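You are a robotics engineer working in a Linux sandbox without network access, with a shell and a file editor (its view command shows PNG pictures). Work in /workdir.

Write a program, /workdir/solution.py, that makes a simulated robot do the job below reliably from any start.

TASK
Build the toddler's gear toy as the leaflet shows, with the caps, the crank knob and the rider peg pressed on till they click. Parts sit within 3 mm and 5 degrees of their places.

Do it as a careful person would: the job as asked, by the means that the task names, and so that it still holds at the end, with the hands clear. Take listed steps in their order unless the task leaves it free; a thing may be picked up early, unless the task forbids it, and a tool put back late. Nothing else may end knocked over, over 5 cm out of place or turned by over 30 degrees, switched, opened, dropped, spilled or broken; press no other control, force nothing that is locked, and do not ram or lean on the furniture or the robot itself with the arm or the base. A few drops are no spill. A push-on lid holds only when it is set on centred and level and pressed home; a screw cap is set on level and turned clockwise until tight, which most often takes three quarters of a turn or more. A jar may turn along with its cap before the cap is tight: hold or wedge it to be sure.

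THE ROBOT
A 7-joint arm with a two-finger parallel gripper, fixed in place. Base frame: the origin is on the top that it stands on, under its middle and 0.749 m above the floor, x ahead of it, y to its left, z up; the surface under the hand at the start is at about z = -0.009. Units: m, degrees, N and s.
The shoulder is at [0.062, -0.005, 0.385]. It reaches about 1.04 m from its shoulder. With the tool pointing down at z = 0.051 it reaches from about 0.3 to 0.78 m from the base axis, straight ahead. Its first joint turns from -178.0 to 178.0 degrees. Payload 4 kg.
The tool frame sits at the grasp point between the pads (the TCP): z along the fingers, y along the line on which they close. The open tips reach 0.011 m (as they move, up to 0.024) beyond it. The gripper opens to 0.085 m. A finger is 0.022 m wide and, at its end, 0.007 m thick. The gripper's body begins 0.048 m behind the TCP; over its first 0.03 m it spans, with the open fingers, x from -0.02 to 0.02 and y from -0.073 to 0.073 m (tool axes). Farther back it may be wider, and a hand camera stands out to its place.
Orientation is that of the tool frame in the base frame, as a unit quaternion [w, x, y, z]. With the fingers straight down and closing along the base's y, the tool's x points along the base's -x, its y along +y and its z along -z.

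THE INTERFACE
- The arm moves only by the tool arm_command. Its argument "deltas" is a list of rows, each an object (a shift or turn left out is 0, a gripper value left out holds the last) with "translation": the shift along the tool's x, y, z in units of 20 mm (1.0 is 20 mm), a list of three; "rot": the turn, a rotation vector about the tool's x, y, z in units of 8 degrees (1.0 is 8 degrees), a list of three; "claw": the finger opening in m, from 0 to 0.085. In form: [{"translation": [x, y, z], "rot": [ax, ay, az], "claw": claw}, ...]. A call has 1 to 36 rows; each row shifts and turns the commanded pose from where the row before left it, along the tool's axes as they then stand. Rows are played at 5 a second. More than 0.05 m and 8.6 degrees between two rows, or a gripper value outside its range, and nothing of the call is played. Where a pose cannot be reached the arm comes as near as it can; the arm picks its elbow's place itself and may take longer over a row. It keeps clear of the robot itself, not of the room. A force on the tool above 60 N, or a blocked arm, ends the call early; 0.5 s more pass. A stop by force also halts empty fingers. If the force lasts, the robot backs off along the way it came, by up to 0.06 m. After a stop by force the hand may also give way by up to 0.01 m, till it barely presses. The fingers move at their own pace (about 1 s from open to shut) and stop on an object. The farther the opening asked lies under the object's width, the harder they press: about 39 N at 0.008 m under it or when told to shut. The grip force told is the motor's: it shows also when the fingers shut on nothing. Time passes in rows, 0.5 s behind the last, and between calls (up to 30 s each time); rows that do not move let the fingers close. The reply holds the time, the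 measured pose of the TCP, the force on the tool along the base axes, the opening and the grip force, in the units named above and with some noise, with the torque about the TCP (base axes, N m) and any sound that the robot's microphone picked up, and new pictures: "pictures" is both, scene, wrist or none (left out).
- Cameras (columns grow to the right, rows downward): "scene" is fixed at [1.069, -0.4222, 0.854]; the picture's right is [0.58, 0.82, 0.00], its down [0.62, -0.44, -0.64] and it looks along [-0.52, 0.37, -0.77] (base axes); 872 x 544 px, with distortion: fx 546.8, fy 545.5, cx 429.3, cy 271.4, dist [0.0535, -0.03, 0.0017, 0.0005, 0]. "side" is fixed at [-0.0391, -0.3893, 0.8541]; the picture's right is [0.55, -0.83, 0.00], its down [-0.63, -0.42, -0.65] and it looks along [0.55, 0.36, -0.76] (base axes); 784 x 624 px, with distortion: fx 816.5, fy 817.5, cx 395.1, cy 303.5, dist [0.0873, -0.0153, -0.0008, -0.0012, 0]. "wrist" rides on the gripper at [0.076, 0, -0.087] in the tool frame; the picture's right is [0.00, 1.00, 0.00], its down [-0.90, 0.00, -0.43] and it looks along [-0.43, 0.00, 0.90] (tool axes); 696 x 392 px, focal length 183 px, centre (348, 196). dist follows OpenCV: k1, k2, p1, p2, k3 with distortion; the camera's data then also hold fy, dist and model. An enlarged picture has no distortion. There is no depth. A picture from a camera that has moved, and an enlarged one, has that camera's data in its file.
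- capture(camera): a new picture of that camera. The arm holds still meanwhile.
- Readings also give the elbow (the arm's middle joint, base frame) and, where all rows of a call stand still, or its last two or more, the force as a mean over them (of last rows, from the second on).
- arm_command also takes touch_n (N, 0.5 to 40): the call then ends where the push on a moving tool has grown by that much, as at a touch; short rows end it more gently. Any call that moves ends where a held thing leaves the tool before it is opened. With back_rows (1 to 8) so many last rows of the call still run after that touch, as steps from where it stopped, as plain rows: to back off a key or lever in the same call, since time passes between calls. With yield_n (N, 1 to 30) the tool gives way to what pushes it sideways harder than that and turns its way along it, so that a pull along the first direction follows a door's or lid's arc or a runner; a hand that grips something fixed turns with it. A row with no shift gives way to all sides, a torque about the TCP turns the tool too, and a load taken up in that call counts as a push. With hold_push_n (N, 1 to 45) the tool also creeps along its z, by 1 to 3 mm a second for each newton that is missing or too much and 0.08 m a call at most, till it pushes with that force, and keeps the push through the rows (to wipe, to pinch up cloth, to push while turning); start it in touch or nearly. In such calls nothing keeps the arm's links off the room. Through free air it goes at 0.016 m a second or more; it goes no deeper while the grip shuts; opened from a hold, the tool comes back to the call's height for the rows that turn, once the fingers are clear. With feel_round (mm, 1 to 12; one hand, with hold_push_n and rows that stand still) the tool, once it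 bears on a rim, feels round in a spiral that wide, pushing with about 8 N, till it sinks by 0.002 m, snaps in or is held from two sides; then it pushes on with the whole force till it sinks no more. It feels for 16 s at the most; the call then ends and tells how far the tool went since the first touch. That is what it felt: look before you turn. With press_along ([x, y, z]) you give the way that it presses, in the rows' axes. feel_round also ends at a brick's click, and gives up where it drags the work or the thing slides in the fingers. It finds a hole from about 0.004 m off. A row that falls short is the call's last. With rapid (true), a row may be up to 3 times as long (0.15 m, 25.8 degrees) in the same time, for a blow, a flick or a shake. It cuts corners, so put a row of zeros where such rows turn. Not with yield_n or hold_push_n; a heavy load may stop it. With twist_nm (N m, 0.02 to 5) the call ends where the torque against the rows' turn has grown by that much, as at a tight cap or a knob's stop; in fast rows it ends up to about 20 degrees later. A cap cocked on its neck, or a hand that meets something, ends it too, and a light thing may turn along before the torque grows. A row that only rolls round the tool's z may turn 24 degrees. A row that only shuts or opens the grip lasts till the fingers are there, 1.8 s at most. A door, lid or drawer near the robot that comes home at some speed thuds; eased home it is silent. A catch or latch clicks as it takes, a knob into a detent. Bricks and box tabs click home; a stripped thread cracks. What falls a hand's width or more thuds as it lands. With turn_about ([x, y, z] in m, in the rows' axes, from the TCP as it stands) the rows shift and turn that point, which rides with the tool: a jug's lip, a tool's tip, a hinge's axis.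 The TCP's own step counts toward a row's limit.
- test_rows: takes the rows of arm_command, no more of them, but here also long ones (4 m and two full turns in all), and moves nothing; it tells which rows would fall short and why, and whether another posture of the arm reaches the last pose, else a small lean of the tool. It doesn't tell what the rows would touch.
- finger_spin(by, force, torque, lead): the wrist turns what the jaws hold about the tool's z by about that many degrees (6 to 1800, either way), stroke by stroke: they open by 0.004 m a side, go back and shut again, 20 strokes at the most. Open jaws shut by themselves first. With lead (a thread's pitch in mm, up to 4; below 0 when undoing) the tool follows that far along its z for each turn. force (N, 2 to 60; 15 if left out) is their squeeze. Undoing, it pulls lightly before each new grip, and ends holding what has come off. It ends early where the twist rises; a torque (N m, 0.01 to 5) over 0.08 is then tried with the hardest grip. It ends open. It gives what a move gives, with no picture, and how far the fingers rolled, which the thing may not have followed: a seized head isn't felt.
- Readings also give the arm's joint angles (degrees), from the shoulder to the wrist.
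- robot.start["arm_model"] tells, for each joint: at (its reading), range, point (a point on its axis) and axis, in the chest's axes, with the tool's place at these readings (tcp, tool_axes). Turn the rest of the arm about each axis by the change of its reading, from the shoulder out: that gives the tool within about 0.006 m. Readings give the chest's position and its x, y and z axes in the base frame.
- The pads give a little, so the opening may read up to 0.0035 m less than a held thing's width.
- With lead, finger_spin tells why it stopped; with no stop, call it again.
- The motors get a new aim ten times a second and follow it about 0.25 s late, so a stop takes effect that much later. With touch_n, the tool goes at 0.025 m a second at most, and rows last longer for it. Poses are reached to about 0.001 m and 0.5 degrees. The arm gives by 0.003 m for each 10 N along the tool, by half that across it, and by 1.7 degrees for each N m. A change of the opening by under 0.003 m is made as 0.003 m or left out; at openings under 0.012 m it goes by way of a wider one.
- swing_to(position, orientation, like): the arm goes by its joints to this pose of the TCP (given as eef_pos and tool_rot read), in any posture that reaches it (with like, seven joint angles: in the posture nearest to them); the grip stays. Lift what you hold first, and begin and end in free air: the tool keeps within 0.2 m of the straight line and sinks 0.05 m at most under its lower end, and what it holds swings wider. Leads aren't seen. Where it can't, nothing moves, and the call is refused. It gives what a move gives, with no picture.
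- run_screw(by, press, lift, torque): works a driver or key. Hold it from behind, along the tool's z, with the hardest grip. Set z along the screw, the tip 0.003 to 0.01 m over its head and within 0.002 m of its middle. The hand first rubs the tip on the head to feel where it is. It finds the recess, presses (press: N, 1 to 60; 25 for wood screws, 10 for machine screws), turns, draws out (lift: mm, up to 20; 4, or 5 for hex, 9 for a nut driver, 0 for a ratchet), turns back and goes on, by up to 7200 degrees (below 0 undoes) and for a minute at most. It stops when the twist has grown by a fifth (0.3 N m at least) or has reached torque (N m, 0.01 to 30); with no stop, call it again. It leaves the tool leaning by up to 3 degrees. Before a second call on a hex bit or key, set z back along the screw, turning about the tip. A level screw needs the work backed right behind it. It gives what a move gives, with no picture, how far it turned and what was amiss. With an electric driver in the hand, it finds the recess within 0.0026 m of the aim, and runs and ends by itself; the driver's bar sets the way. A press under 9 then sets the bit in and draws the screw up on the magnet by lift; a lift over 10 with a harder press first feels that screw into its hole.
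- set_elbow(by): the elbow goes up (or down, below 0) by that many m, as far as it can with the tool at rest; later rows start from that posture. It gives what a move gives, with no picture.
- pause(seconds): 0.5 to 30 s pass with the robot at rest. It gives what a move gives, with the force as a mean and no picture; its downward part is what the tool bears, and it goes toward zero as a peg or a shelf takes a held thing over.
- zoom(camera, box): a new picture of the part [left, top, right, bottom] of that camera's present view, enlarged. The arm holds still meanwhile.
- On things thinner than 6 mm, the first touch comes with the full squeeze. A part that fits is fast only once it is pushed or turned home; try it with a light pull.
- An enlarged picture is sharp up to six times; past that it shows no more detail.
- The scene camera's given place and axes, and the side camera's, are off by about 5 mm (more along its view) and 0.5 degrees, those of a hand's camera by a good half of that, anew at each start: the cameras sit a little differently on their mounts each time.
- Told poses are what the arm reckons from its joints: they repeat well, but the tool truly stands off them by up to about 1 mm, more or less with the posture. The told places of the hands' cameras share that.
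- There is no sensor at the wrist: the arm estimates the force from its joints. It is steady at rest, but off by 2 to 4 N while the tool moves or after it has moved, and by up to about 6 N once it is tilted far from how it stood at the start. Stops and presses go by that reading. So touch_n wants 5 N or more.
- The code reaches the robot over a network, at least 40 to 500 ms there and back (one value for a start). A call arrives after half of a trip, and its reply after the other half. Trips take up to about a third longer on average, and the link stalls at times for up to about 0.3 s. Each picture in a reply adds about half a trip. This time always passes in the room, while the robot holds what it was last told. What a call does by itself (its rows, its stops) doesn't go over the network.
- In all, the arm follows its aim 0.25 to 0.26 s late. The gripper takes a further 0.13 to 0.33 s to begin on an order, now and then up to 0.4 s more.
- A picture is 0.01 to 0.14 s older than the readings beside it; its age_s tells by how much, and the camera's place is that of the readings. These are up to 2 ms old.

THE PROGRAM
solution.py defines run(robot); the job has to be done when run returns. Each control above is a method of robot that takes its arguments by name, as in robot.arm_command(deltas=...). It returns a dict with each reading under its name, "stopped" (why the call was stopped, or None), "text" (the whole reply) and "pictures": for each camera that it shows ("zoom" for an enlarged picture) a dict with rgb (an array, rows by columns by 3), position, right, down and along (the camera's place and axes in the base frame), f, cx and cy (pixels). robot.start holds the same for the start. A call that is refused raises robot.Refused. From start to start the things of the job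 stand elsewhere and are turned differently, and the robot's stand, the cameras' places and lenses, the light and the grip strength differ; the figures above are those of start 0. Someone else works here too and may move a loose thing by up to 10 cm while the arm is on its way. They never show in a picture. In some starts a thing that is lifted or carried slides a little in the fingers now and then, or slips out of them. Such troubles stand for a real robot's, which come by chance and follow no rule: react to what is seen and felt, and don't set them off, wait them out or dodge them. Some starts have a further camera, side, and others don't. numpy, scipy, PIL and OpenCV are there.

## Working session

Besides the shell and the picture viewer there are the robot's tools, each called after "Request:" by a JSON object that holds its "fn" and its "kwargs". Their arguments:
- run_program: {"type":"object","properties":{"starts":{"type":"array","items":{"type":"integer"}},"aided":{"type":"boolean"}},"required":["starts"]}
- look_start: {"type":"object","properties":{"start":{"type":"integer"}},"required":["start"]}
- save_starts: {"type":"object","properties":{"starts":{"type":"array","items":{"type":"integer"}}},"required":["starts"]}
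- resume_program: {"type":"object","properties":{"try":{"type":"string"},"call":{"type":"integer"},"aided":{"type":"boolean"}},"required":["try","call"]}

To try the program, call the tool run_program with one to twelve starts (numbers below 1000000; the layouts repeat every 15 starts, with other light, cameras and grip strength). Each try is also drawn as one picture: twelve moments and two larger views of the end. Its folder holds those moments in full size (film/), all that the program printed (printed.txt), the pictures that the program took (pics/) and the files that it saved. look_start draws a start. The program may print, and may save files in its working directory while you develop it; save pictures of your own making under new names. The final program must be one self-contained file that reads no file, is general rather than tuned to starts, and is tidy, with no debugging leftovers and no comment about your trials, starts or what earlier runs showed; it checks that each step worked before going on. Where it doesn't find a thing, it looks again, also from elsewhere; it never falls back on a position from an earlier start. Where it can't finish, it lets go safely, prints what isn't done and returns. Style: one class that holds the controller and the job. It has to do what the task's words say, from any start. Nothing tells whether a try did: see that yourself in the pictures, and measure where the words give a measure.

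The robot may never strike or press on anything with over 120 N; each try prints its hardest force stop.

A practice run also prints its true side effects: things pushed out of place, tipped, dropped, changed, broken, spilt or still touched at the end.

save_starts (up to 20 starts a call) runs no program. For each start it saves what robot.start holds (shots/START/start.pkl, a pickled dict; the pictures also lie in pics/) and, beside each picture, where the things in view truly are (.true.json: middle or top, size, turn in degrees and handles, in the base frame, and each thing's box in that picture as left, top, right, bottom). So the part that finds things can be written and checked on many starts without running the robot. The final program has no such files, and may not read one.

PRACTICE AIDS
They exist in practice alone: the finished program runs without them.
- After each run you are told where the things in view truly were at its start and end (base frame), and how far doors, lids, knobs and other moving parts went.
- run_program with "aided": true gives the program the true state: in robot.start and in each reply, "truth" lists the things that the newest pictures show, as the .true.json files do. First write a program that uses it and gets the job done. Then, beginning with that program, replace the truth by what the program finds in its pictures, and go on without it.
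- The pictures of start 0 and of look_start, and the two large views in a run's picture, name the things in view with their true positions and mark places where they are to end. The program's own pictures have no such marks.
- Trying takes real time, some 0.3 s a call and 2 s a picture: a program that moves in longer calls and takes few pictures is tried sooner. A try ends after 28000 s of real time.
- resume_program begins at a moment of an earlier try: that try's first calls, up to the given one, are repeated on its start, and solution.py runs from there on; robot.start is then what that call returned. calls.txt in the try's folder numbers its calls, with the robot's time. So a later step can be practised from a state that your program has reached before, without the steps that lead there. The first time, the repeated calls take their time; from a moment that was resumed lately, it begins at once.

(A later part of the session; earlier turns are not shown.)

```bash
cd /workdir/dev; cat p2_vision.py
```

```text
    # ---------------------------------------------------------------- pictures

    def camera_pose(self, picture):
        pose = self.shift(*1000 * np.array(picture["position"]))
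        pose[:3, :3] = Rotation.from_matrix(np.c_[picture["right"], picture["down"], picture["along"]]).as_matrix()
        return pose

    def view_of(self, picture, camera):
        """A picture without distortion, with its camera's pose and the pixels that the robot leaves free."""
        rgb, focal = np.asarray(picture["rgb"], np.float32), picture["f"]
        centre = np.array([picture["cx"], picture["cy"]]) - 0.5
        if picture.get("dist") is not None:
            wanted = np.array([[focal, 0, centre[0]], [0, focal, centre[1]], [0, 0, 1]])
            given = wanted.copy()
            given[1, 1] = picture.get("fy", focal)
            rgb = cv2.undistort(rgb, given, np.array(picture["dist"], float), None, wanted)
        told = self.camera_pose(picture)
        view = Record(camera=camera, rgb=cv2.GaussianBlur(rgb, (0, 0), 0.8), focal=focal, centre=centre,
                      shape=rgb.shape[:2], told=told, pose=told @ self.mounts[camera], hsv=None,
                      tool=told @ inv(self.camera_in_hand) if camera == "wrist" else self.tool)
        view.free = self.free_pixels(view)
        return view

    def capture(self, camera):
        return self.view_of(self.robot.capture(camera=camera)["pictures"][camera], camera)

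    def zoom(self, point, radius):
        """An enlarged picture, from the hand, of what lies within a radius of a point."""
        lens = self.lenses["wrist"]
        size = np.array(lens["rgb"].shape[1::-1])
        local = self.moved(inv(self.tool @ self.camera_in_hand @ self.mounts["wrist"]), [point])[0]
        depth = max(local[2], 30.0)
        half = size / size[1] * np.clip(lens["f"] * radius * norm(local) / depth ** 2, size[1] / 12, size[1] / 2)
        middle = np.clip(lens["f"] * local[:2] / depth + [lens["cx"], lens["cy"]], half, size - half)
        box = [int(round(value)) for value in (*middle - half, *middle + half)]
        return self.view_of(self.robot.zoom(camera="wrist", box=box)["pictures"]["zoom"], "wrist")

    @staticmethod
    def project(view, points):
        local = (points - view.pose[:3, 3]) @ view.pose[:3, :3]
        return view.focal * local[..., :2] / np.maximum(local[..., 2:], 1.0) + view.centre

    @staticmethod
    def on_level(view, pixels, height):
        """Where the rays through pixels meet a level plane."""
        flat = (np.asarray(pixels, float) - view.centre) / view.focal
        rays = np.concatenate([flat, np.ones_like(flat[..., :1])], -1) @ view.pose[:3, :3].T
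        return view.pose[:3, 3] + rays * (height - view.pose[2, 3]) / np.minimum(rays[..., 2:], -0.01)

    @staticmethod
    def sample(image, pixels):
        """An image's values at any array of pixels; zero outside it."""
        table = np.ascontiguousarray(pixels.reshape(len(pixels), -1, 2), np.float32)
        return cv2.remap(image, table, None, cv2.INTER_LINEAR).reshape(pixels.shape[:-1] + image.shape[2:])

    def shows(self, view, points):
        return self.sample(view.free, self.project(view, points)) > 0

    @staticmethod
    def fill(mask, pixels, value=1, convex=True):
        corners = np.round(np.clip(pixels, -8000, 8000) * 16).astype(np.int32)
        if len(corners):
            cv2.fillPoly(mask, [cv2.convexHull(corners) if convex else corners], value, shift=4)

    def outline(self, view, hull):
        """The pixels of a convex body's corners, once what lies behind the camera is cut off."""
        depth = (hull - view.pose[:3, 3]) @ view.pose[:3, 2] - 10
        front, back = depth > 0, depth <= 0
        share = depth[front, None] / (depth[front, None] - depth[back])
        cuts = hull[front, None] + share[..., None] * (hull[back] - hull[front, None])
        return self.project(view, np.vstack([hull[front], cuts.reshape(-1, 3)]))

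    def free_pixels(self, view):
        """A mask of the pixels in which the robot doesn't show."""
        hulls = []
        for middle, half, is_round in self.PLINTH:
            if is_round:
                hulls.append(middle + np.vstack([self.circle(half[0] + 6, z, 16)[:, :3] for z in (-half[2], half[2])]))
            else:
                hulls.append(middle + self.grid(*[(-size - 6, size + 6) for size in half]).T)
        balls = np.vstack([self.arm_balls(self.joints[None])[0],
                           [(*self.shoulder[:2], z, 55) for z in range(110, 420, 40)]])
        if view.camera == "wrist":
            inner, tip = self.opening / 2, self.tip_reach(self.opening)
            boxes = [((-12.5, 12.5), (inner - 1, inner + 9), (tip - 40, tip + 1.5)),
                     ((-10, 10), (inner + 5, inner + 16), (tip - 40, tip - 4)),
                     ((-21, 21), (inner + 2, 78), (-85, tip - 36)), ((-21, 21), (0, 50), (-85, -44))]
            hulls += [self.moved(view.tool, self.grid(*box).T * (1, side, 1)) for box in boxes for side in (1, -1)]
            balls = balls[norm(balls[:, :3] - view.pose[:3, 3], axis=1) > 150]
        else:
            balls = np.vstack([balls, self.placed(view.tool, self.hand_balls(self.opening)) + (0, 0, 0, 12)])
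        corners = self.grid(*[(-1, -0.01, 1)] * 3).T
        hulls += [ball[:3] + ball[3] * corners / norm(corners, axis=1, keepdims=True) for ball in balls]
        free = np.zeros(view.shape, np.uint8)
        free[3:-3, 3:-3] = 1
        for hull in hulls:
            self.fill(free, self.outline(view, hull), 0)
        return free

    def silhouette(self, name, pose, view):
        mask = np.zeros(view.shape, np.uint8)
        if name in self.TEETH:
            outline = self.gear_outline(name)
            for drop in np.linspace(0, self.GEAR_FACE, 4):
                self.fill(mask, self.project(view, self.moved(pose, outline - (0, 0, drop))), convex=False)
        profile = np.array(self.PROFILES["hub" if name in self.TEETH else name], float)
        rings = self.circle(1, 1, 20)[:, :3] * profile[:, None, [0, 0, 1]]
        pixels = self.project(view, self.moved(pose, rings))
        for below, above in zip(pixels, pixels[1:]):
            self.fill(mask, np.vstack([below, above]))
        return mask

    def hide(self, view, name, pose):
        """Takes a known thing out of a view's free pixels."""
        if (pose[:3, 3] - view.pose[:3, 3]) @ view.pose[:3, 2] > 60:
            size = 2 * int(1.5 * self.scale(view, pose[:3, 3]) + 1) + 1
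            view.free = view.free & (1 - cv2.dilate(self.silhouette(name, pose, view), np.ones((size, size))))

    @staticmethod
    def is_near(view, point):
        """Whether a view looks down on a point steeply enough to tell what lies there."""
        sight = view.pose[:3, 3] - point
        return sight[2] > 0.55 * norm(sight)

    @staticmethod
    def scale(view, point):
        """Pixels to the millimetre at a point."""
        return view.focal / max((point - view.pose[:3, 3]) @ view.pose[:3, 2], 30.0)

    # ---------------------------------------------------------------- colours

    def balance(self, view, around):
        """Sets a camera's colour gains by the table top round a point."""
        points = around + self.grid(np.arange(-350, 351, 10), np.arange(-350, 351, 10), [0]).T
        colours = self.sample(view.rgb, self.project(view, points))[self.shows(view, points)]
        wood = colours[(colours[:, 0] > 1.4 * colours[:, 2]) & (colours[:, 0] > 1.14 * colours[:, 1])]
        if len(wood) < 50:
            raise RuntimeError(f"the {view.camera} camera doesn't show the table")
        table = np.median(wood / wood.sum(1, keepdims=True), axis=0) * np.median(wood.sum(1))
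        self.gains[view.camera] = self.TABLE_TINT / self.TABLE_TINT[0] / table

    def tinted(self, view, name):
        """A mask of the pixels that have a thing's colour."""
        if view.hsv is None:
            balanced = (view.rgb * self.gains[view.camera]).astype(np.float32)
            view.hsv = cv2.split(cv2.cvtColor(balanced, cv2.COLOR_RGB2HSV))
        hue, saturation, value = view.hsv
        if name == "cap":
            return (saturation < 0.2) & (value > 0.5)
        if name == "knob":
            return (value < 0.5) & (saturation < 0.36) | (value < 0.25)
        if name == "wood":
            return (abs(hue - 37) < 17) & (saturation > 0.2) & (saturation < 0.62) & (value > 0.25)
        middle, spread, least = self.COLOURS[name]
        return (abs(self.wrapped(hue - middle)) < spread) & (saturation > least)

    def blobs(self, view, name, height):
        """The patches of a thing's colour, with their places and areas on a level plane."""
        mask = (self.tinted(view, name) & (view.free > 0)).astype(np.uint8)
        mask = cv2.morphologyEx(cv2.medianBlur(mask, 3), cv2.MORPH_CLOSE, np.ones((3, 3)))
        found = []
        for contour in cv2.findContours(mask, cv2.RETR_EXTERNAL, cv2.CHAIN_APPROX_NONE)[0]:
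            moments = cv2.moments(cv2.convexHull(contour))
            if moments["m00"] >= 12:
                pixel = np.array([moments["m10"], moments["m01"]]) / moments["m00"]
                point = self.on_level(view, pixel, height)
                area = moments["m00"] / self.scale(view, point) ** 2
                found.append(Record(contour=contour[:, 0], pixel=pixel, point=point, area=area))
        return found

    # ---------------------------------------------------------------- finding things roughly

    def spot_board(self, view):
        """The board's pose from the pattern of its six colours, or None."""
        height = self.table + self.BOARD_HEIGHT
        seen = []
        for colour in self.PEGS:
            raised = self.GEAR_FACE * 0.8 * ((colour, colour) in self.fitted)
            seen += [(colour, complex(*blob.point[:2])) for blob in self.blobs(view, colour, height + raised)
                     if blob.area > 150]
        pegs = np.array([complex(*self.PEGS[colour]) for colour, _ in seen])
        places = np.array([place for _, place in seen])
        best, pose = 2.5, None
        for i, j in zip(*np.triu_indices(len(seen), 1)):
            if pegs[i] == pegs[j] or abs(abs(places[j] - places[i]) - abs(pegs[j] - pegs[i])) > 12:
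                continue
            fitting = np.isin(np.arange(len(seen)), (i, j))
            for _ in range(2):
                ours, theirs = pegs[fitting], places[fitting]
                angle = np.angle(np.vdot(ours - ours.mean(), theirs - theirs.mean()))
                origin = theirs.mean() - ours.mean() * np.exp(1j * angle)
                errors = abs(origin + pegs * np.exp(1j * angle) - places)
                fitting = errors < 12
            score = sum(1 - (errors[pegs == peg].min() / 12) ** 2 for peg in set(pegs[fitting]))
            if score > best and len(set(pegs[fitting])) >= 4:
                best, pose = score, self.shift(origin.real, origin.imag, height) @ self.turn(self.Z, np.degrees(angle))
        return pose

    def spot_leaflet(self, views):
        """The leaflet's pose behind the board, from the edges of its printed face."""
        left, top_left, _, right, top_right, _ = self.LEAFLET
        edges = np.vstack([self.line(a, b, 30) for a, b in
                           ((left, right), (left, top_left), (right, top_right), (top_left, top_right))])
        best, ground = np.array([0.0, 350.0, 0.0]), self.board @ self.shift(z=-self.BOARD_HEIGHT)
        for step, count in ((8, 13), (2, 5)):
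            steps = np.arange(-count, count + 1) * step
            x, y, yaw = tries = best[:, None] + self.grid(steps, steps, steps[::2] / 6)
            poses = ground @ self.shift(x, y) @ self.turn(self.Z, yaw)
            scores = sum(self.edge_scores(edges, poses, view, step * 0.6 * self.scale(view, ground[:3, 3]))
                         for view in views)
            best = tries[:, np.argmax(scores)]
        return poses[np.argmax(scores)]

    def on_board(self, point):
        return bool((abs(self.moved(inv(self.board), [point])[0, :2]) < self.BOARD_HALF).all())

    def match(self, name, blob, view):
        """For each way of resting, the pose that covers a blob best, as (overlap, pose), best first."""
        half = 1.7 * self.reach_of(name) * self.scale(view, blob.point) + np.ptp(blob.contour, axis=0).max() / 4
        zoom = 48 / half
        corner = blob.pixel - half
        crop = Record(pose=view.pose, focal=view.focal * zoom, centre=(view.centre - corner) * zoom, shape=(96, 96))
        pixels = corner + self.grid(range(96), range(96))[::-1].T.reshape(96, 96, 2) / zoom
        whole = np.zeros(view.shape, np.uint8)
        self.fill(whole, blob.contour, convex=False)
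        free = self.sample(view.free, pixels)
        patch = self.sample(whole, pixels) & free
        if not patch.any():
            return []
        target = self.centroid(patch)
        floor = self.table + self.BOARD_HEIGHT * self.on_board(blob.point)
        matches = []
        for rests in self.rests(name):
            tries = []
            for rest in rests:
                level = floor + self.middle(name, rest)[2]
                aim = self.on_level(crop, target, level)
                pose = self.shift(*aim[:2], floor) @ rest
                for _ in range(2 if free.all() else 4):
                    placed, drawn = pose, self.silhouette(name, pose, crop)
                    if (drawn & free).sum() < 0.4 * drawn.sum() + 1:
                        break
                    pose = self.shift(*aim - self.on_level(crop, self.centroid(drawn & free), level)) @ pose
                else:
                    tries.append(((drawn & patch).sum() / (drawn & free | patch).sum(), placed))
            matches += sorted(tries, key=lambda entry: -entry[0])[:1]
        return sorted(matches, key=lambda entry: -entry[0])

    @staticmethod
    def centroid(mask):
        moments = cv2.moments(mask, True)
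        return np.array([moments["m10"], moments["m01"]]) / moments["m00"]

    def spot(self, name, view):
        """The loose parts of one kind that a view shows."""
        radius, height = self.extent(name)
        area = max(np.pi * radius ** 2, 1.6 * radius * height)
        wood = self.tinted(view, "wood").astype(np.uint8)
        parts = []
        for blob in self.blobs(view, name, self.table + 12):
            if not (0.3 < blob.area / area < 3.5 and norm(blob.point - self.board[:3, 3]) < 750
                    and self.is_near(view, blob.point)):
                continue
            ring = blob.point + self.circle(self.reach_of(name) + 14, 0)[:, :3]
            wooden = self.sample(wood, self.project(view, ring))[self.shows(view, ring)]
            if not self.on_board(blob.point) and wooden.sum() < max(0.4 * len(wooden), 8):
                continue
            matches = self.match(name, blob, view)
            if matches and matches[0][0] > 0.5:
                parts.append(Record(name=name, pose=matches[0][1], overlap=matches[0][0], views=[],
                                    guesses=[pose for overlap, pose in matches if overlap > matches[0][0] - 0.2]))
        return sorted(parts, key=lambda part: -part.overlap)

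    # ---------------------------------------------------------------- measuring by edges

    def edge_pixels(self, edges, pose, view):
        """Where edge samples show, and the unit normals to the edges there."""
        pixels = self.project(view, self.moved(pose, edges[:, :3]))
        along = self.project(view, self.moved(pose, edges[:, :3] + 0.1 * edges[:, 3:])) - pixels
        return pixels, along[..., ::-1] * (1, -1) / np.maximum(norm(along, axis=-1, keepdims=True), 1e-9)

    def edge_scores(self, edges, poses, view, blur):
        """For each pose, how well the picture's edges run along the thing's edges."""
        dx, dy = (cv2.Sobel(view.rgb, cv2.CV_32F, *order, scale=0.125) for order in ((1, 0), (0, 1)))
        xx, yy, xy = (dx * dx).sum(2), (dy * dy).sum(2), (dx * dy).sum(2)
        field = np.dstack([xx - yy, 2 * xy]) * (view.free / (xx + yy + 25))[..., None]
        pixels, normals = self.edge_pixels(edges, poses, view)
        seen = self.sample(cv2.GaussianBlur(field, (0, 0), max(blur, 0.7)), pixels)
        nx, ny = normals[..., 0], normals[..., 1]
        return (seen[..., 0] * (nx * nx - ny * ny) + seen[..., 1] * 2 * nx * ny).mean(-1)

    def nearest_edges(self, view, pixels, normals, reach):
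        """How far along each normal the picture has an edge, and how strong it is."""
        steps = np.arange(-np.ceil(reach) - 1, np.ceil(reach) + 1.1, 0.5)
        lines = pixels[:, None] + normals[:, None] * steps[:, None]
        sideways = (normals[:, ::-1] * (1, -1))[:, None]
        colours = np.mean([self.sample(view.rgb, lines + sideways * side) for side in (-2, 0, 2)], axis=0)
        slope, steps = norm(colours[:, 2:] - colours[:, :-2], axis=2), steps[2:-2]
        before, here, after = slope[:, :-2], slope[:, 1:-1], slope[:, 2:]
        peaks = np.sqrt(here) * (here >= before) * (here >= after) * np.exp(-0.5 * (steps / reach) ** 2)
        best = np.arange(len(pixels)), peaks.argmax(1)
        bend = np.minimum(before - 2 * here + after, -1e-6)
        offsets = (steps + np.clip(0.25 * (before - after) / bend, -0.5, 0.5))[best]
        return offsets, here[best] * (peaks[best] > 0)

    def refine(self, name, pose, views, spread, reach=2.5, axes=None, calibrate=False):
        """Fits a thing's edges to those in the views; gives its pose and the share of edges that agree.

        spread holds the likely errors of the pose as three shifts and three turns along axes (the
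        base's if left out). With calibrate, the hand camera's seat on its mount is fitted too.
        """
        frame = np.eye(4) if axes is None else axes.copy()
        frame[:3, 3] = self.middle(name, pose)
        local, mount = inv(frame) @ pose, self.mounts["wrist"]
        spread = np.array([*spread] + [4, 4, 4, 0.5, 0.5, 0.5] * calibrate, float)
        change, support = np.zeros(len(spread)), 0.0

        def posed(values):
            if calibrate:
                self.mounts["wrist"] = mount @ self.nudge((values * spread)[6:])
                for each in views:
                    each.pose = each.told @ self.mounts["wrist"]
            return frame @ self.nudge((values * spread)[:6]) @ local

        for share in (1, 1, 0.7, 0.5, 0.35, 0.2, 0.1, 0, 0, 0):
            normal, pull, agreeing = np.eye(len(change)), -change, []
            for view in views:
                pose = posed(change)
                edges = self.edges(name, pose, view)
                if len(edges) < 15:
                    continue
                pixel_reach = max(share * reach * self.scale(view, frame[:3, 3]), 2.5)
                pixels, normals = self.edge_pixels(edges, pose, view)
                offsets, strength = self.nearest_edges(view, pixels, normals, pixel_reach)
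                slopes = np.array([((self.project(view, self.moved(posed(change + step), edges[:, :3])) - pixels)
                                    * normals).sum(1) / 0.01 for step in 0.01 * np.eye(len(change))])
                width = 0.3 * pixel_reach
                weights = np.clip(strength / 6 - 0.3, 0, 1) / (width ** 2 + offsets ** 2) / 4
                normal, pull = normal + slopes * weights @ slopes.T, pull + slopes @ (weights * offsets)
                agreeing.append((abs(offsets) < 1.3) & (strength > 3))
            if not agreeing:
                return pose, 0.0
            change = change + np.linalg.solve(normal, pull)
            support = np.concatenate(agreeing).mean()
        return posed(change), support

    def locate(self, name, pose, view, spread, wider, axes=None):
        """Like refine; where that fits badly, it tries poses all over a wider spread."""
        best = self.refine(name, pose, [view], spread, 2.0, axes)
        edges = self.edges(name, pose, view)
        if best[1] > 0.78 or len(edges) < 15:
            return best
        frame = np.eye(4) if axes is None else axes.copy()
        frame[:3, 3] = self.middle(name, pose)
        edges, changes = edges[::len(edges) // 80 + 1], np.zeros((1, 6))
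        for share, blur in ((1, 1.2), (0.3, 0.9), (0.12, 0.6)):
            changes = self.random.choice(changes, 5000) + self.random.normal(size=(5000, 6)) * wider * share
            poses = frame @ self.nudge(changes) @ inv(frame) @ pose
            order = np.argsort(-self.edge_scores(edges, poses, view, blur * self.scale(view, frame[:3, 3])))
            changes, poses = changes[order[:300]], poses[order[:1500]]
        pixels = self.project(view, self.moved(poses, edges[:, :3])) / self.scale(view, frame[:3, 3])
        fits = []
        while len(poses) and len(fits) < 8:
            fits.append(self.refine(name, poses[0], [view], np.multiply(wider, 0.3), 1.5, axes))
            other = norm(pixels - pixels[0], axis=2).mean(1) > 1.5
            poses, pixels = poses[other], pixels[other]
        found = max(fits, key=lambda fit: fit[1])
        return found if found[1] > best[1] + 0.08 else best

    def turned_to_pin(self, name, pose, view):
        """A gear's pose turned by whole teeth so that its x axis points at its pin, or None."""
        if name not in self.PIN_RADIUS:
            return pose
        poses = pose @ self.turn(self.Z, np.arange(self.TEETH[name]) * 360 / self.TEETH[name])
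        tops = self.moved(poses, self.circle(1.8, self.PIN_TOP, 8, (self.PIN_RADIUS[name], 0))[:, :3])
        colours = self.sample(view.rgb, self.project(view, tops)).mean(1) + 1
        tints = colours / colours.sum(1, keepdims=True)
        oddness = norm(tints - np.median(tints, axis=0), axis=1) * self.shows(view, tops).all(1)
        return poses[oddness.argmax()] if oddness.max() > 0.09 else None
```

```bash
cd /workdir/dev; sed -n 1,290p p4_job.py
```

```text
    # ---------------------------------------------------------------- looking round

    def label(self, name):
        return f"{name} gear" if name in self.TEETH else name

    def look_at(self, point, distance=110.0, ahead=35.0, attitude=None):
        """Brings the hand camera to where it sees a point, as nearly in the given attitude as it can."""
        yaws, tilts, distances = self.grid(np.arange(0, 360, 15), np.arange(-60, 61, 10), (distance, distance + 50))
        tools = self.shift(*point) @ self.downward(yaws, tilts) @ self.shift(-ahead, 0, -distances)
        joints, _, costs = self.stroke_postures(tools, tools)
        sight = (tools @ self.camera_in_hand)[:, :3, 3] - point
        if attitude is None:
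            costs += np.degrees(np.arccos(sight[:, 2] / norm(sight, axis=1))) / 20 + abs(joints[:, 6]) / 150
        else:
            costs += np.degrees(Rotation.from_matrix(tools[:, :3, :3] @ attitude[:3, :3].T).magnitude()) / 12
        rays = np.r_[point, 0] + np.c_[sight, np.zeros(len(sight))][:, None] * np.linspace(0.3, 1, 12)[:, None]
        solids = self.obstacles()
        room = np.minimum(*self.room_for(joints, tools, self.carried_balls(), solids))
        costs += (distances - distance) / 50 - np.minimum(room, 35) / 10 - np.minimum(self.clearance(rays, solids), 25) / 4
        costs[room < 15] = np.inf
        if not np.isfinite(costs).any():
            raise RuntimeError("the hand can't get to a place to look from")
        self.travel(tools[costs.argmin()], joints[costs.argmin()])

    def park(self, aside=0.0):
        """Raises the arm high over the table."""
        joints = np.array([np.clip(self.joints[0] + aside, -60, 60), 8, 0, 92, 0, 80, np.clip(self.joints[6], -160, 160)])
        self.travel(self.forward(joints[None])[2][0], joints)

    def survey(self):
        """Finds the board and the leaflet roughly, in the fixed cameras' pictures."""
        for aside in (0, -25, 50, -25):
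            views = [self.capture(camera) for camera in self.fixed_cameras]
            for view in views:
                self.balance(view, self.on_level(view, view.centre, self.table))
            boards = [(view, board) for view in views for board in [self.spot_board(view)] if board is not None]
            if boards:
                view, self.board = boards[0]
                self.leaflet = self.spot_leaflet([view])
                return views
            self.park(aside)
        raise RuntimeError("the board is nowhere to be seen")

    def get_ready(self):
        """Measures the board, and by it the table's height and how the cameras sit."""
        fixed_views, views = self.survey(), []
        bearing = np.degrees(np.arctan2(*(self.board[:2, 3] - self.shoulder[:2])[::-1]))
        side = np.sign(self.joints[6]) or 1
        for yaw, tilt in ((130, 0), (70, 35), (0, -10), (-80, 30)):
            self.look_at(self.board[:3, 3], 130, 50, self.downward(bearing + side * yaw, tilt))
            if not views:
                wide = self.capture("wrist")
                self.balance(wide, self.board[:3, 3] - (0, 0, self.BOARD_HEIGHT))
                board = self.spot_board(wide)
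                if board is None:
                    raise RuntimeError("the hand camera doesn't show the board")
                self.board = board
            views.append(self.zoom(self.board[:3, 3], 125))
            board, support = self.refine("board", self.board, views, (6, 6, 6, 0.05, 0.05, 2), 6, calibrate=len(views) > 1)
            if support < 0.8:
                raise RuntimeError("the board isn't where it was seen")
            self.board, self.table = board, board[2, 3] - self.BOARD_HEIGHT
        for view in fixed_views:
            seen = self.spot_board(view)
            if seen is not None and norm(self.board[:3, 3] - seen[:3, 3]) < 45:
                view.pose = self.shift(*self.board[:3, 3] - seen[:3, 3]) @ view.pose
                self.mounts[view.camera] = inv(view.told) @ view.pose
        self.leaflet = self.spot_leaflet(fixed_views)
        self.notice(fixed_views)
        corners = self.moved(self.board, self.grid(*[(-half, half) for half in self.BOARD_HALF], [0]).T)
        self.table_points = [np.zeros(3), *corners, *self.moved(self.leaflet, self.LEAFLET)]
        self.table_points += [part.pose[:3, 3] for name in self.COLOURS for part in self.candidates(name)[:1]]

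    def candidates(self, name):
        return sorted((part for part in self.loose if part.name == name), key=lambda part: -part.overlap)

    def notice(self, views):
        """Brings the list of loose parts up to date with what the views show."""
        names = {name for name, colour in self.STEPS if (name, colour) not in self.fitted}
        seen = []
        for view in views:
            self.fill(view.free, self.outline(view, self.moved(self.leaflet, self.LEAFLET * 1.03)), 0)
            for peg in self.PEGS.values():
                self.hide(view, "peg", self.board @ self.shift(*peg))
                self.hide(view, "washer", self.board @ self.shift(*peg))
            for (name, _), pose in self.fitted.items():
                self.hide(view, name, self.board @ pose)
            seen += [part for name in sorted(names) for part in self.spot(name, view)]

        def among(part, others, within):
            return any(other.name == part.name and within > norm(
                self.middle(part.name, part.pose) - self.middle(other.name, other.pose)) for other in others)

        def in_plain_sight(part):
            points = self.middle(part.name, part.pose) + self.circle(self.reach_of(part.name), 0, 12)[:, :3]
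            return any(self.shows(view, points).all() and self.is_near(view, points[0]) for view in views)

        parts = []
        for part in sorted(seen, key=lambda part: -part.overlap):
            if not among(part, parts, 22) and not among(part, self.ruled_out, 15):
                parts.append(part)
        self.loose = parts + [part for part in self.loose if not among(part, parts, 30) and not in_plain_sight(part)]

    def glance(self):
        self.notice([self.capture(camera) for camera in self.fixed_cameras])

    def measure(self, part):
        """Measures a loose part in an enlarged picture; tells whether it is what it seemed to be."""
        name, middle = part.name, self.middle(part.name, part.pose)
        view = self.zoom(middle, self.reach_of(name) + 22)
        near = [other for other in self.spot(name, view) if norm(self.middle(name, other.pose) - middle) < 25]
        guesses, resting = (near + [part])[0].guesses, (3, 3, 0.2, 0.1, 0.1, 8)
        fits = [self.refine(name, guess, [view], resting) for guess in guesses]
        if max(support for _, support in fits) < 0.7:
            fits = [self.locate(name, guess, view, resting, (6, 6, 8, 12, 12, 12)) for guess in guesses]
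        pose, support = max(fits, key=lambda fit: fit[1])
        pose = self.turned_to_pin(name, pose, view)
        if support < 0.62 or pose is None:
            return False
        part.pose, part.views = pose, [view]
        return True

    def lookouts(self):
        """Looks over the table from one place after another."""
        yield
        self.glance()
        yield
        self.park()
        self.glance()
        yield
        places = self.grid((200, 480, 760), (0, -280, 280), [self.table]).T
        for place in [self.board[:3, 3], *places]:
            try:
                self.look_at(place, 200)
            except RuntimeError:
                continue
            self.notice([self.capture("wrist")])
            yield

    def find(self, name):
        """A loose part of a kind, measured from close by."""
        self.ruled_out = []
        for _ in self.lookouts():
            for _ in range(6):
                if not self.candidates(name):
                    break
                part = min(self.candidates(name), key=lambda part: norm(part.pose[:3, 3] - self.tool[:3, 3]) / 2000 - part.overlap)
                place = self.middle(name, part.pose)
                try:
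                    self.look_at(place)
                except RuntimeError:
                    self.loose.remove(part)
                    continue
                self.notice([self.capture("wrist")])
                near = [other for other in self.candidates(name) if norm(self.middle(name, other.pose) - place) < 45]
                part = (near + [part])[0]
                self.loose = [other for other in self.loose if other is not part]
                if self.measure(part):
                    self.loose = [other for other in self.loose if other.name != name or name == "cap"] + [part]
                    self.table_points.append(part.pose[:3, 3])
                    return part
                self.ruled_out.append(part)
        raise RuntimeError(f"the {self.label(name)} is nowhere to be seen")

    # ---------------------------------------------------------------- planning grips

    def seat(self, name, colour):
        """Where a part belongs, in the base frame."""
        peg = self.board @ self.shift(*self.PEGS[colour])
        if name == "cap":
            return peg @ self.shift(z=self.CAP_SEAT)
        if name not in self.TEETH:
            return self.board @ self.fitted[colour, colour] @ self.shift(self.PIN_RADIUS[colour], 0, self.GEAR_FACE)
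        yaw, train = self.PIN_BEARING.get(name, 0.0), list(self.TEETH)
        if name != train[0]:
            driver = train[train.index(name) - 1]
            bearing = np.degrees(np.arctan2(*np.subtract(self.PEGS[name], self.PEGS[driver])[::-1]))
            phase = (bearing - self.yaw_of(self.fitted[driver, driver])) * self.TEETH[driver] / 360
            pitch = 360 / self.TEETH[name]
            yaw += self.wrapped(bearing + 180 - (0.5 - phase) * pitch - yaw, pitch)
        return peg @ self.turn(self.Z, yaw)

    def spins(self, name):
        """The turns about its axis that leave a part looking the same."""
        count = 1 if name in self.PIN_RADIUS else self.TEETH.get(name, 24)
        return self.turn(self.Z, np.arange(count) * 360 / count)

    def grips(self, part, skew=0.0):
        """The ways of gripping a loose part, cheapest first; skew turns the jaws off square."""
        name, (radius, low, high) = part.name, self.band(part.name)
        opening = 2 * radius + 14 + 0.7 * abs(skew)
        level = np.degrees(np.arctan2(part.pose[2, 1], part.pose[2, 0]))
        yaws, tilts = self.grid(level * (name not in self.TEETH) + np.arange(0, 360, 11.25), np.arange(-180, 180, 7.5))
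        corner = self.PAD_HALF * (abs(np.cos(np.radians(tilts))) + abs(np.sin(np.radians(tilts))))
        height = np.maximum((low + high) / 2, self.GEAR_FACE * (name in self.TEETH) + 3 + corner)
        aside = -np.sign(tilts) * np.maximum(corner + 3 - radius, 0) * (self.lean_of(part.pose) > 60)
        pads = part.pose @ self.turn(self.Z, yaws) @ self.shift(aside, 0, height) @ self.downward(0, tilts)
        pads[:, :3, :3] = self.turn(self.Z, skew)[:3, :3] @ pads[:, :3, :3]
        lowest = pads[:, 2, 3] - abs(pads[:, 2, :3]) @ (self.PAD_HALF, opening / 2 + 7, self.PAD_HALF)
        floor = self.table + self.BOARD_HEIGHT * self.on_board(part.pose[:3, 3])
        pads[:, 2, 3] += np.maximum(floor + 3 - lowest, 0)
        band = self.moved(inv(pads) @ part.pose, [(0, 0, z + 0.5) for z in range(low, high)])
        gripped = ((abs(band[..., 0]) < self.PAD_HALF) & (band[..., 2] < self.PAD_HALF)).sum(1)
        slant, roll = 180 - self.lean_of(pads), np.degrees(np.arcsin(abs(pads[:, 2, 1]).clip(0, 1)))
        usable = (slant < 66) & (gripped >= 4) & (roll < 35)
        tools = pads[usable] @ self.shift(z=self.PAD_HALF - self.tip_reach(2 * radius))
        solids = self.obstacles(without=part)
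        own = self.solids(name, part.pose, 0)
        joints, costs = self.stroke_costs(tools, self.PICK_HOVER, ((opening, solids + own), (2 * radius, solids + own[2:])))
        off_flats = abs(self.wrapped(yaws - 22.5, 45)) * (name in self.PIN_RADIUS)
        costs += (slant / 25 + roll / 5 + np.maximum(8 - gripped, 0) / 4 + off_flats / 8)[usable]
        return [Record(tool=tools[k], joints=joints[k], cost=costs[k], opening=opening)
                for k in np.argsort(costs) if np.isfinite(costs[k])]

    def stroke_costs(self, tools, hover, checks):
        """The upper postures and the costs of coming straight down to tool poses.

        checks holds pairs of an opening and the solids that the hand has to miss with it.
        """
        below, above, costs = self.stroke_postures(tools, self.shift(z=hover) @ tools)
        for opening, solids in checks:
            for share in (0, 0.35, 1):
                open_to = np.isfinite(costs)
                if open_to.any():
                    room, height = self.room_for((below + share * (above - below))[open_to],
                                                 self.shift(z=share * hover) @ tools[open_to], self.hand_balls(opening), solids)
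                    costs[open_to] += np.where((room > 1) & (height > 1.5), np.clip(1 - room / 8, 0, 1) / 2, np.inf)
        return above, costs

    def placing(self, name, in_hand, goals, without=None):
        """The cheapest of the goal poses for a part that sits in the hand in a given way, or None."""
        tools, width = goals @ inv(in_hand), 2 * self.band(name)[0]
        slant = 180 - self.lean_of(tools)
        if slant.min() > 66:
            return None
        solids = self.obstacles(without)
        joints, costs = self.stroke_costs(tools, self.SEAT_HOVER, ((width + self.RELEASE, solids), (width, solids)))
        costs += slant / 25
        best = costs.argmin()
        return Record(goal=goals[best], joints=joints[best], cost=costs[best]) if np.isfinite(costs[best]) else None

    def plan(self, part, grips, goals):
        """The cheapest grip by which a part can be brought to one of the goal poses, or None."""
        best, least = None, np.inf
        for count, grip in enumerate(grips[:150]):
            if grip.cost > least or best is not None and count > 40:
                break
            placing = self.placing(part.name, inv(grip.tool) @ part.pose, goals, part)
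            if placing is not None and grip.cost + placing.cost < least:
                best, least = grip, grip.cost + placing.cost
        return best

    def free_spots(self, name, near, without=None):
        """A few places on the table, in easy reach, with room for a part and the hand."""
        places = self.grid(np.arange(100, 760, 20), np.arange(-600, 601, 20), [self.table]).T
        hull = cv2.convexHull(np.array(self.table_points, np.float32)[:, :2].copy())
        inside = np.array([cv2.pointPolygonTest(hull, (x, y), True) for x, y, _ in places])
        balls = np.c_[places + (0, 0, 8), np.full(len(places), self.reach_of(name))]
        room = self.clearance(balls[:, None], self.obstacles(without))
        span = norm(places[:, :2] - self.shoulder[:2], axis=1)
        costs = (norm(places[:, :2] - near[:2], axis=1) / 300 + np.maximum(abs(span - 450) - 120, 0) / 30
                 - room / 15 + np.maximum(self.extent(name)[0] - inside, 0) / 15)
        costs[(room < 12) | (inside < 0)] = np.inf
        spots = []
        while len(spots) < 4 and np.isfinite(costs).any():
            spots.append(places[costs.argmin()])
            costs[norm(places - spots[-1], axis=1) < 70] = np.inf
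        if not spots:
            raise RuntimeError(f"there is no free place to put the {self.label(name)} down")
        return self.shift(*np.transpose(spots))

    def table_goals(self, name, pose, rest, without=None):
        """Poses at free places near a pose, in which a part rests in a given way."""
        spots = self.free_spots(name, pose[:3, 3], without)
        return (spots[:, None] @ self.turn(self.Z, np.arange(0, 360, 30)) @ rest).reshape(-1, 4, 4)

    def choose(self, part, colour, most_slant):
        """A grip for a part, and how to rest it on the table first; None for that if it can go straight on."""
        name, grips = part.name, self.grips(part)
        square = [grip for grip in grips if 180 - self.lean_of(inv(part.pose) @ grip.tool) < most_slant]
        grip = self.plan(part, square, self.seat(name, colour) @ self.spins(name))
        if grip is not None:
            return grip, None
        options = [(grips, np.eye(4))]
        if name not in self.TEETH:
            level = np.degrees(np.arctan2(part.pose[2, 1], part.pose[2, 0]))
            on_side = self.lying(name, 0) @ self.turn(self.Z, -level)
            if self.lean_of(part.pose) > 135:
                options += [(grips, on_side @ spin) for spin in self.spins(name)[::2]]
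            else:
```

```bash
cd /workdir/dev; sed -n 291,560p p4_job.py
```

```text
                options += [(self.grips(part, skew), on_side) for skew in (0, 15, -15, 30, -30, 45, -45)]
        for grips, rest in options:
            grip = self.plan(part, grips, self.table_goals(name, part.pose, rest, part))
            if grip is not None:
                return grip, rest
        raise RuntimeError(f"the hand can't get at the {self.label(name)}")

    # ---------------------------------------------------------------- handling parts

    def still_there(self, part):
        """Checks in a new picture that a part hasn't moved, and measures it more closely."""
        view = self.zoom(self.middle(part.name, part.pose), self.reach_of(part.name) + 8)
        pose, support = self.refine(part.name, part.pose, [view], (2, 2, 0.2, 0.1, 0.1, 2))
        if support < 0.6 or norm(pose[:3, 3] - part.pose[:3, 3]) > 4:
            raise RuntimeError(f"the {self.label(part.name)} has moved")
        part.views.append(view)
        part.pose = self.refine(part.name, pose, part.views[-2:], (2, 2, 1, 0.1, 0.1, 2), 1.0)[0]

    def pick(self, part, grip):
        name, in_hand = part.name, inv(grip.tool) @ part.pose
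        self.grip(grip.opening)
        self.travel(self.shift(z=self.PICK_HOVER) @ grip.tool, grip.joints)
        self.still_there(part)
        if self.glide(part.pose @ inv(in_hand), 5, touch_n=8)["stopped"]:
            raise RuntimeError(f"the fingers met something on their way to the {self.label(name)}")
        self.still_there(part)
        self.grip(0)
        if abs(self.opening - 2 * self.band(name)[0]) > 4:
            self.grip(grip.opening)
            raise RuntimeError(f"the fingers didn't get the {self.label(name)}")
        self.loose = [other for other in self.loose if other is not part]
        self.held = Record(name=name, pose=inv(self.tool) @ part.pose)
        self.glide(self.shift(z=self.PICK_HOVER) @ self.tool, 10)

    def measure_held(self):
        """Measures how the part sits in the fingers."""
        name, expected = self.held.name, self.tool @ self.held.pose
        view = self.zoom(self.middle(name, expected), self.reach_of(name) + 8)
        pose, support = self.locate(name, expected, view, (0.4, 0.5, 0.15, 0.5, 1, 1), (4, 0.5, 4, 3, 10, 8), self.tool)
        if support < 0.5:
            raise RuntimeError(f"the {self.label(name)} sits oddly in the fingers")
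        self.held.pose = inv(self.tool) @ pose

    def hover_over(self, goals):
        """Brings the held part over the best of the goal poses, and gives that."""
        placing = self.placing(self.held.name, self.held.pose, goals)
        if placing is None:
            raise RuntimeError(f"the {self.label(self.held.name)} can't be put there as it is held")
        self.travel(self.shift(z=self.SEAT_HOVER) @ placing.goal @ inv(self.held.pose), placing.joints)
        return placing.goal

    def carry(self, goal, height, step, **options):
        """Moves the held part straight to a height over a goal pose."""
        return self.glide(self.shift(z=height) @ goal @ inv(self.held.pose), step, **options)

    def release(self):
        """Lets the part go and lifts the hand off it; gives the part's pose."""
        pose, self.held = self.tool @ self.held.pose, None
        self.grip(self.opening + self.RELEASE)
        self.glide(self.shift(z=self.SEAT_HOVER) @ self.tool, 10)
        return pose

    def set_down(self, rest):
        name = self.held.name
        goal = self.hover_over(self.table_goals(name, self.tool, rest))
        self.measure_held()
        self.carry(goal, 12, 8)
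        self.carry(goal, -0.5, 3, touch_n=6)
        pose = self.release()
        self.leave(name, pose)

    def leave(self, name, pose):
        self.loose.append(Record(name=name, pose=pose, overlap=1.5, views=[], guesses=[pose]))

    def find_board(self):
        """Finds the board anew once it has been moved."""
        self.park()
        for view in [self.capture(camera) for camera in self.fixed_cameras][::-1]:
            board = self.spot_board(view)
            self.board = self.board if board is None else board
        self.look_at(self.board[:3, 3], 150, 75)
        board = self.spot_board(self.capture("wrist"))
        if board is not None:
            view = self.zoom(board[:3, 3], 125)
            self.board = self.locate("board", board, view, (3, 3, 0.2, 0.03, 0.03, 1), (5, 5, 0.1, 0.01, 0.01, 2))[0]

    def measure_board(self, colour):
        """Measures the board, and how its gears are turned, round a peg."""
        view = self.zoom(self.moved(self.board, [(*self.PEGS[colour], 12)])[0], 85)
        if self.held is not None:
            self.hide(view, self.held.name, self.tool @ self.held.pose)
        for (name, _), pose in self.fitted.items():
            if name not in self.TEETH:
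                self.hide(view, name, self.board @ pose)
        gears = {}
        for gear in self.TEETH:
            if (gear, gear) in self.fitted and len(self.edges(gear, self.board @ self.fitted[gear, gear], view)) > 50:
                pose, support = self.locate(gear, self.board @ self.fitted[gear, gear], view,
                                            (1, 1, 0.05, 0.05, 0.05, 3), (1, 1, 0.05, 0.05, 0.05, 60 / self.TEETH[gear]))
                if support > 0.65:
                    gears[gear] = self.turn_gear(gear, pose)
        board, support = self.locate("board", self.board, view, (2, 2, 0.2, 0.03, 0.03, 0.3), (3, 3, 0.1, 0.01, 0.01, 1))
        if support < 0.6:
            self.find_board()
            raise RuntimeError("the board wasn't where it had been")
        self.board = board
        self.fitted.update({(gear, gear): inv(board) @ pose for gear, pose in gears.items()})

    def turn_gear(self, gear, pose):
        """Notes how far a gear on the board has turned, taking the nearest tooth; gives its pose."""
        change = self.yaw_of(inv(self.board @ self.fitted[gear, gear]) @ pose)
        turned = self.wrapped(change, 360 / self.TEETH[gear])
        peg = self.shift(*self.PEGS[gear])
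        for name, colour in self.fitted:
            if colour == gear:
                self.fitted[name, colour] = peg @ self.turn(self.Z, turned) @ inv(peg) @ self.fitted[name, colour]
        self.fitted[gear, gear] = peg @ self.turn(self.Z, self.yaw_of(self.fitted[gear, gear]))
        return pose @ self.turn(self.Z, turned - change)

    def check_seated(self, name, colour, pose):
        """Measures a part that was left on its seat and enters it as fitted, or as loose if it isn't on."""
        view = self.zoom(self.middle(name, pose), self.reach_of(name) + 8)
        found, support = self.locate(name, pose, view, (0.7, 0.7, 1.5, 1, 1, 3), (1, 1, 3, 2, 2, 6))
        offset = found[:3, 3] - self.seat(name, colour)[:3, 3]
        if support < 0.5 or norm(offset[:2]) > 2 or offset[2] > 4.5 or self.lean_of(found) > 6:
            self.fitted.pop((name, colour), None)
            self.leave(name, found)
            raise RuntimeError(f"the {self.label(name)} doesn't sit right")
        self.fitted[name, colour] = inv(self.board) @ found

    def put_on(self, colour):
        """Slides the held part onto its peg or pin and lets go."""
        name = self.held.name
        if name in self.TEETH:
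            placing = self.placing(name, self.held.pose, self.seat(name, colour) @ self.spins(name))
            attitude = None if placing is None else placing.goal @ inv(self.held.pose)
            self.look_at(self.seat(name, colour)[:3, 3], 100, self.extent(name)[0] + 15, attitude)
            self.measure_board(colour)
        spin = inv(self.seat(name, colour)) @ self.hover_over(self.seat(name, colour) @ self.spins(name))
        self.measure_held()
        if name not in self.TEETH:
            self.measure_board(colour)
        self.sounds = []
        self.slide_on(self.seat(name, colour) @ spin)
        self.check_seated(name, colour, self.release())

    def slide_on(self, goal):
        """Lowers the held part over its peg or pin, feeling round for it where it catches."""
        name = self.held.name
        mouth, bottom, engaged = (self.PEG_HEIGHT, 0, 9) if name in self.TEETH else (self.PIN_TOP - self.GEAR_FACE, 0, 4)

        def height():
            return (self.tool @ self.held.pose)[2, 3] - goal[2, 3]

        self.carry(goal, mouth + 6, 8)
        self.carry(goal, mouth + 2, 2)
        idle = self.force[2]
        self.carry(goal, bottom, 3, touch_n=7)
        for width in (2, 4):
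            if height() > (self.GEAR_FACE + 3 if name in self.TEETH else engaged):
                self.command("arm_command", deltas=[{}] * 3, hold_push_n=8, feel_round=width,
                             press_along=(-self.tool[2, :3]).tolist())
        self.command("pause", seconds=0.5)
        if self.force[2] - idle > 3:
            self.glide(self.shift(z=self.GIVE * (self.force[2] - idle - 1)) @ self.tool)
        if height() > engaged:
            raise RuntimeError(f"the {self.label(name)} doesn't slide on")

    def has_clicked(self):
        """Whether the last that was heard of a push fit is its click rather than its coming off."""
        return [sound for sound in self.sounds if sound in ("snap", "click", "pop")][-1:] in (["snap"], ["click"])

    def press_home(self, name, colour):
        """Presses on a part's top with the shut fingertips, harder step by step, till it clicks."""
        if self.has_clicked():
            return
        pose = self.board @ self.fitted[name, colour]
        top = self.seat(name, colour)[:3, 3] + (0, 0, self.extent(name)[1] + 5)
        yaws, tilts = self.grid(self.yaw_of(self.tool) + np.arange(0, 360, 15), np.arange(-40, 41, 5))
        tools = self.shift(*top) @ self.downward(yaws, tilts) @ self.shift(np.sign(tilts) * self.PAD_HALF, 0, -self.tip_reach(0))
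        joints, costs = self.stroke_costs(tools, 25, [(0, self.obstacles())])
        costs += abs(tilts) / 5
        if not np.isfinite(costs).any():
            raise RuntimeError(f"the fingertips can't get at the {self.label(name)}")
        self.travel(self.shift(z=25) @ tools[costs.argmin()], joints[costs.argmin()])
        self.grip(0)
        self.glide(tools[costs.argmin()], 5, settle=2, touch_n=8)
        idle, steps = self.force, []
        while not self.has_clicked() and len(steps) < 20 and (self.force - idle)[2] < 50 and self.tool[2, 3] > tools[costs.argmin()][2, 3] - 9:
            push = self.force - idle
            steps.append(np.r_[0.35 * push[:2], -2.0] @ self.tool[:3, :3] / 20)
            self.command("arm_command", deltas=[{"translation": steps[-1].tolist()}, {}, {}])
        self.command("arm_command", deltas=[{}] + [{"translation": (-step).tolist()} for step in steps[::-1]])
        self.glide(self.shift(z=40) @ self.tool, 10)
        self.check_seated(name, colour, pose)
        if not self.has_clicked():
            raise RuntimeError(f"the {self.label(name)} didn't click")

    def fit_part(self, name, colour):
        for most_slant in (self.MOST_SLANT[name in self.TEETH], 50, 66, 66):
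            if self.held is None:
                part = self.find(name)
                grip, rest = self.choose(part, colour, most_slant)
                self.pick(part, grip)
                if rest is not None:
                    self.set_down(rest)
                    continue
            self.put_on(colour)
            return
        raise RuntimeError(f"the {self.label(name)} can't be gripped so that it goes on")

    def do_step(self, name, colour):
        if (name, colour) not in self.fitted:
            self.fit_part(name, colour)
        if name not in self.TEETH:
            self.press_home(name, colour)

    def recover(self):
        """Lifts the hand clear after a mishap, and looks where things are now."""
        if self.tool[2, 3] < self.table + 110:
            self.glide(self.shift(z=40) @ self.tool, touch_n=15)
        if self.table_points:
            self.glance()
        if self.lost_at is not None:
            place, self.lost_at = self.lost_at, None
            self.look_at(place, 170)
            self.notice([self.capture("wrist")])

    def persist(self, action, *arguments):
        """Tries an action until it works, in more varied ways each time; tells whether it did."""
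        for attempt in range(self.ATTEMPTS):
            self.variety = 0.4 * max(attempt - 1, 0)
            try:
                if attempt:
                    self.recover()
                action(*arguments)
                return True
            except RuntimeError as trouble:
                print(f"Trouble: {trouble}.")
        return False

    def withdraw(self):
        if self.held is not None:
            self.set_down(np.eye(4))
        self.park()

    def build(self):
        if self.persist(self.get_ready):
            for step in self.STEPS:
                if not self.persist(self.do_step, *step):
                    break
                self.done.append(step)
        self.persist(self.withdraw)
        for name, colour in self.STEPS[len(self.done):]:
            print(f"Not done: the {self.label(name)} at the {colour} peg.")


def run(robot):
    GearToyJob(robot).build()
```

```bash
cd /workdir; ls runs | tail -8; dev/lg 014_start0 455 490 230
```

```text
012_start0
013_start0
014_start0
014_start11
014_start2
014_start3
014_start7
014_start8
[455 697] do_step/press_home/travel [465.8 37. 131.2] sl 0 F [-0.7 -0.2 0.1] o 32.0 g 0.0 [6 38 1 114 -1 28 -16] 
[456 698] do_step/press_home/travel [465.8 36.8 131.1] sl 0 F [-0.69 -0.25 0.14] o 32.0 g 0.0 [6 38 1 114 -1 28 -16] 
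[457 700] do_step/press_home/grip [465.8 36.8 131.1] sl 0 F [-0.7 -0.27 0.14] o 0.0 g 29.4 
[458 702] do_step/press_home/glide [465.5 36.8 106.4] sl 0 F [-0.95 -0.82 0.15] o 0.0 g 29.2 
[459 703] do_step/do_step/press_home [466. 36.8 104.3] sl 0 F [-1.6 0.12 0.83] o 0.0 g 29.5 
[460 704] do_step/do_step/press_home [465.9 36.8 103.] sl 0 F [-0.45 0.07 3.24] o 0.0 g 28.6 
[461 706] do_step/do_step/press_home [466. 37.3 102.7] sl 0 F [-0.08 -0.26 6.05] o 0.0 g 28.6 
[462 707] do_step/do_step/press_home [467.6 37.1 101.6] sl 0 F [-0.49 -0.84 8.36] o 0.0 g 29.1 ['heard: snap']
[463 708] do_step/do_step/press_home [466.3 36.4 106.2] sl 0 F [-0.7 -0.9 0.3] o 0.0 g 29.2 
[464 710] do_step/press_home/glide [465.7 36.6 146.] sl 0 F [-0.94 0.3 0.08] o 0.0 g 29.4 
[465 710] o127 press_home/check_seated knob sup 0.93 [466.05 37.02 24.3] yaw -12.6 lean 0.4 d [0.23 -0.22 -1.29] [-0.12 -0.3 0.] 
[465 710] ===== rider purple
[466 712] find/look_at/travel [644.9 -58. 119.2] sl 10 F [-1.4 -0.4 1.] o 0.0 g 29.7 [-6 50 0 88 -1 32 -7] 
[467 714] find/look_at/travel [767.9 -208.6 94.3] sl 20 F [-0.2 0.6 0.5] o 0.0 g 29.3 [-17 64 -1 62 0 34 2] 
[468 715] find/look_at/travel [767.8 -208.6 94.2] sl 20 F [0.15 0.87 0.62] o 0.0 g 29.4 [-17 64 -1 62 0 34 2] 
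[469 715] notice ['wrist'] 0.0s rider 857,-242 0.88
[470 715] o128 find/measure rider sup 0.98 [856.97 -241.98 0.05] yaw -42.0 lean 83.9 d [-0.15 -0.91 0.09] [-0. -0. -2.04] 
[470 715] choose rider [856.97 -241.98 0.05] yaw -42.0 lean 83.9 tool [821.42 -209.93 14.91] yaw -42.0 lean 118.6 cost 2.9 direct 0.1s
[471 718] fit_part/pick/grip [767.9 -208.6 94.3] sl 20 F [0.16 0.86 0.55] o 38.8 g 0.0 
[472 720] fit_part/pick/travel [868.6 -148.2 74.9] sl 45 F [-1.1 0.3 0.6] o 38.8 g 0.1 [-10 70 0 69 -17 -4 3] 
[473 723] fit_part/pick/travel [821.2 -209.7 65.4] sl 62 F [-1.2 1. 1.] o 38.8 g 0.0 [-3 76 0 75 -56 -42 27] 
[474 724] fit_part/pick/travel [821.3 -209.7 65.3] sl 62 F [-1.28 1.04 0.98] o 38.8 g 0.0 [-3 76 0 75 -56 -42 27] 
[475 724] o129 pick/still_there rider sup 0.96 [856.56 -242.74 0.2] yaw -42.2 lean 84.0 d [-0.41 -0.76 0.16] [-0.01 -0.01 -0.17] 
[475 724] o130 pick/still_there rider sup 0.60 [856.25 -242.36 1.32] yaw -42.2 lean 83.9 d [-0.31 0.39 1.12] [0.01 0.01 -0.01] 
[476 727] fit_part/pick/glide [820.5 -209.7 16.2] sl 61 F [-1.63 1.37 1.05] o 38.8 g 0.0 
[477 727] o131 pick/still_there rider sup 0.94 [856.54 -241.91 1.] yaw -42.1 lean 83.9 d [0.29 0.45 -0.32] [0.03 0.03 0.08] 
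[477 727] o132 pick/still_there rider sup 0.58 [856.59 -242.12 0.48] yaw -42.2 lean 83.9 d [0.05 -0.21 -0.52] [0. 0. -0.07] 
[478 730] fit_part/pick/grip [820.5 -209.7 16.4] sl 61 F [-1.71 1.74 1.31] o 24.8 g 39.1 
[479 732] fit_part/pick/glide [820.4 -210.6 65.9] sl 61 F [-1.78 -0.61 -0.32] o 24.8 g 38.5 
[479 732] !!!!! a move was refused: it found no way there; nothing moved
[480 734] persist/recover/glide [821. -210.8 106.6] sl 61 F [-0.47 0.08 0.] o 24.8 g 39.2 
[482 734] notice ['scene', 'side'] 0.0s 
[482 734] ===== rider purple
[482 734] !!!!! a move was refused: it found no way there; nothing moved
[484 734] notice ['scene', 'side'] 0.0s 
[484 734] ===== rider purple
[484 734] !!!!! a move was refused: it found no way there; nothing moved
[486 734] notice ['scene', 'side'] 0.0s 
[486 734] ===== rider purple
[486 734] !!!!! a move was refused: it found no way there; nothing moved
[488 734] notice ['scene', 'side'] 0.0s 
[488 734] ===== rider purple
[488 734] !!!!! a move was refused: it found no way there; nothing moved
[489 739] set_down/hover_over/travel [822.1 -66.9 95.4] sl 38 F [-0.9 2. 0.2] o 24.8 g 39.2 [-5 62 0 78 -34 3 34] 
[490 742] set_down/hover_over/travel [694.4 -61.9 104.1] sl 11 F [-0.1 0.7 0.] o 24.8 g 39.4 [-8 56 0 76 -6 37 30] 
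```

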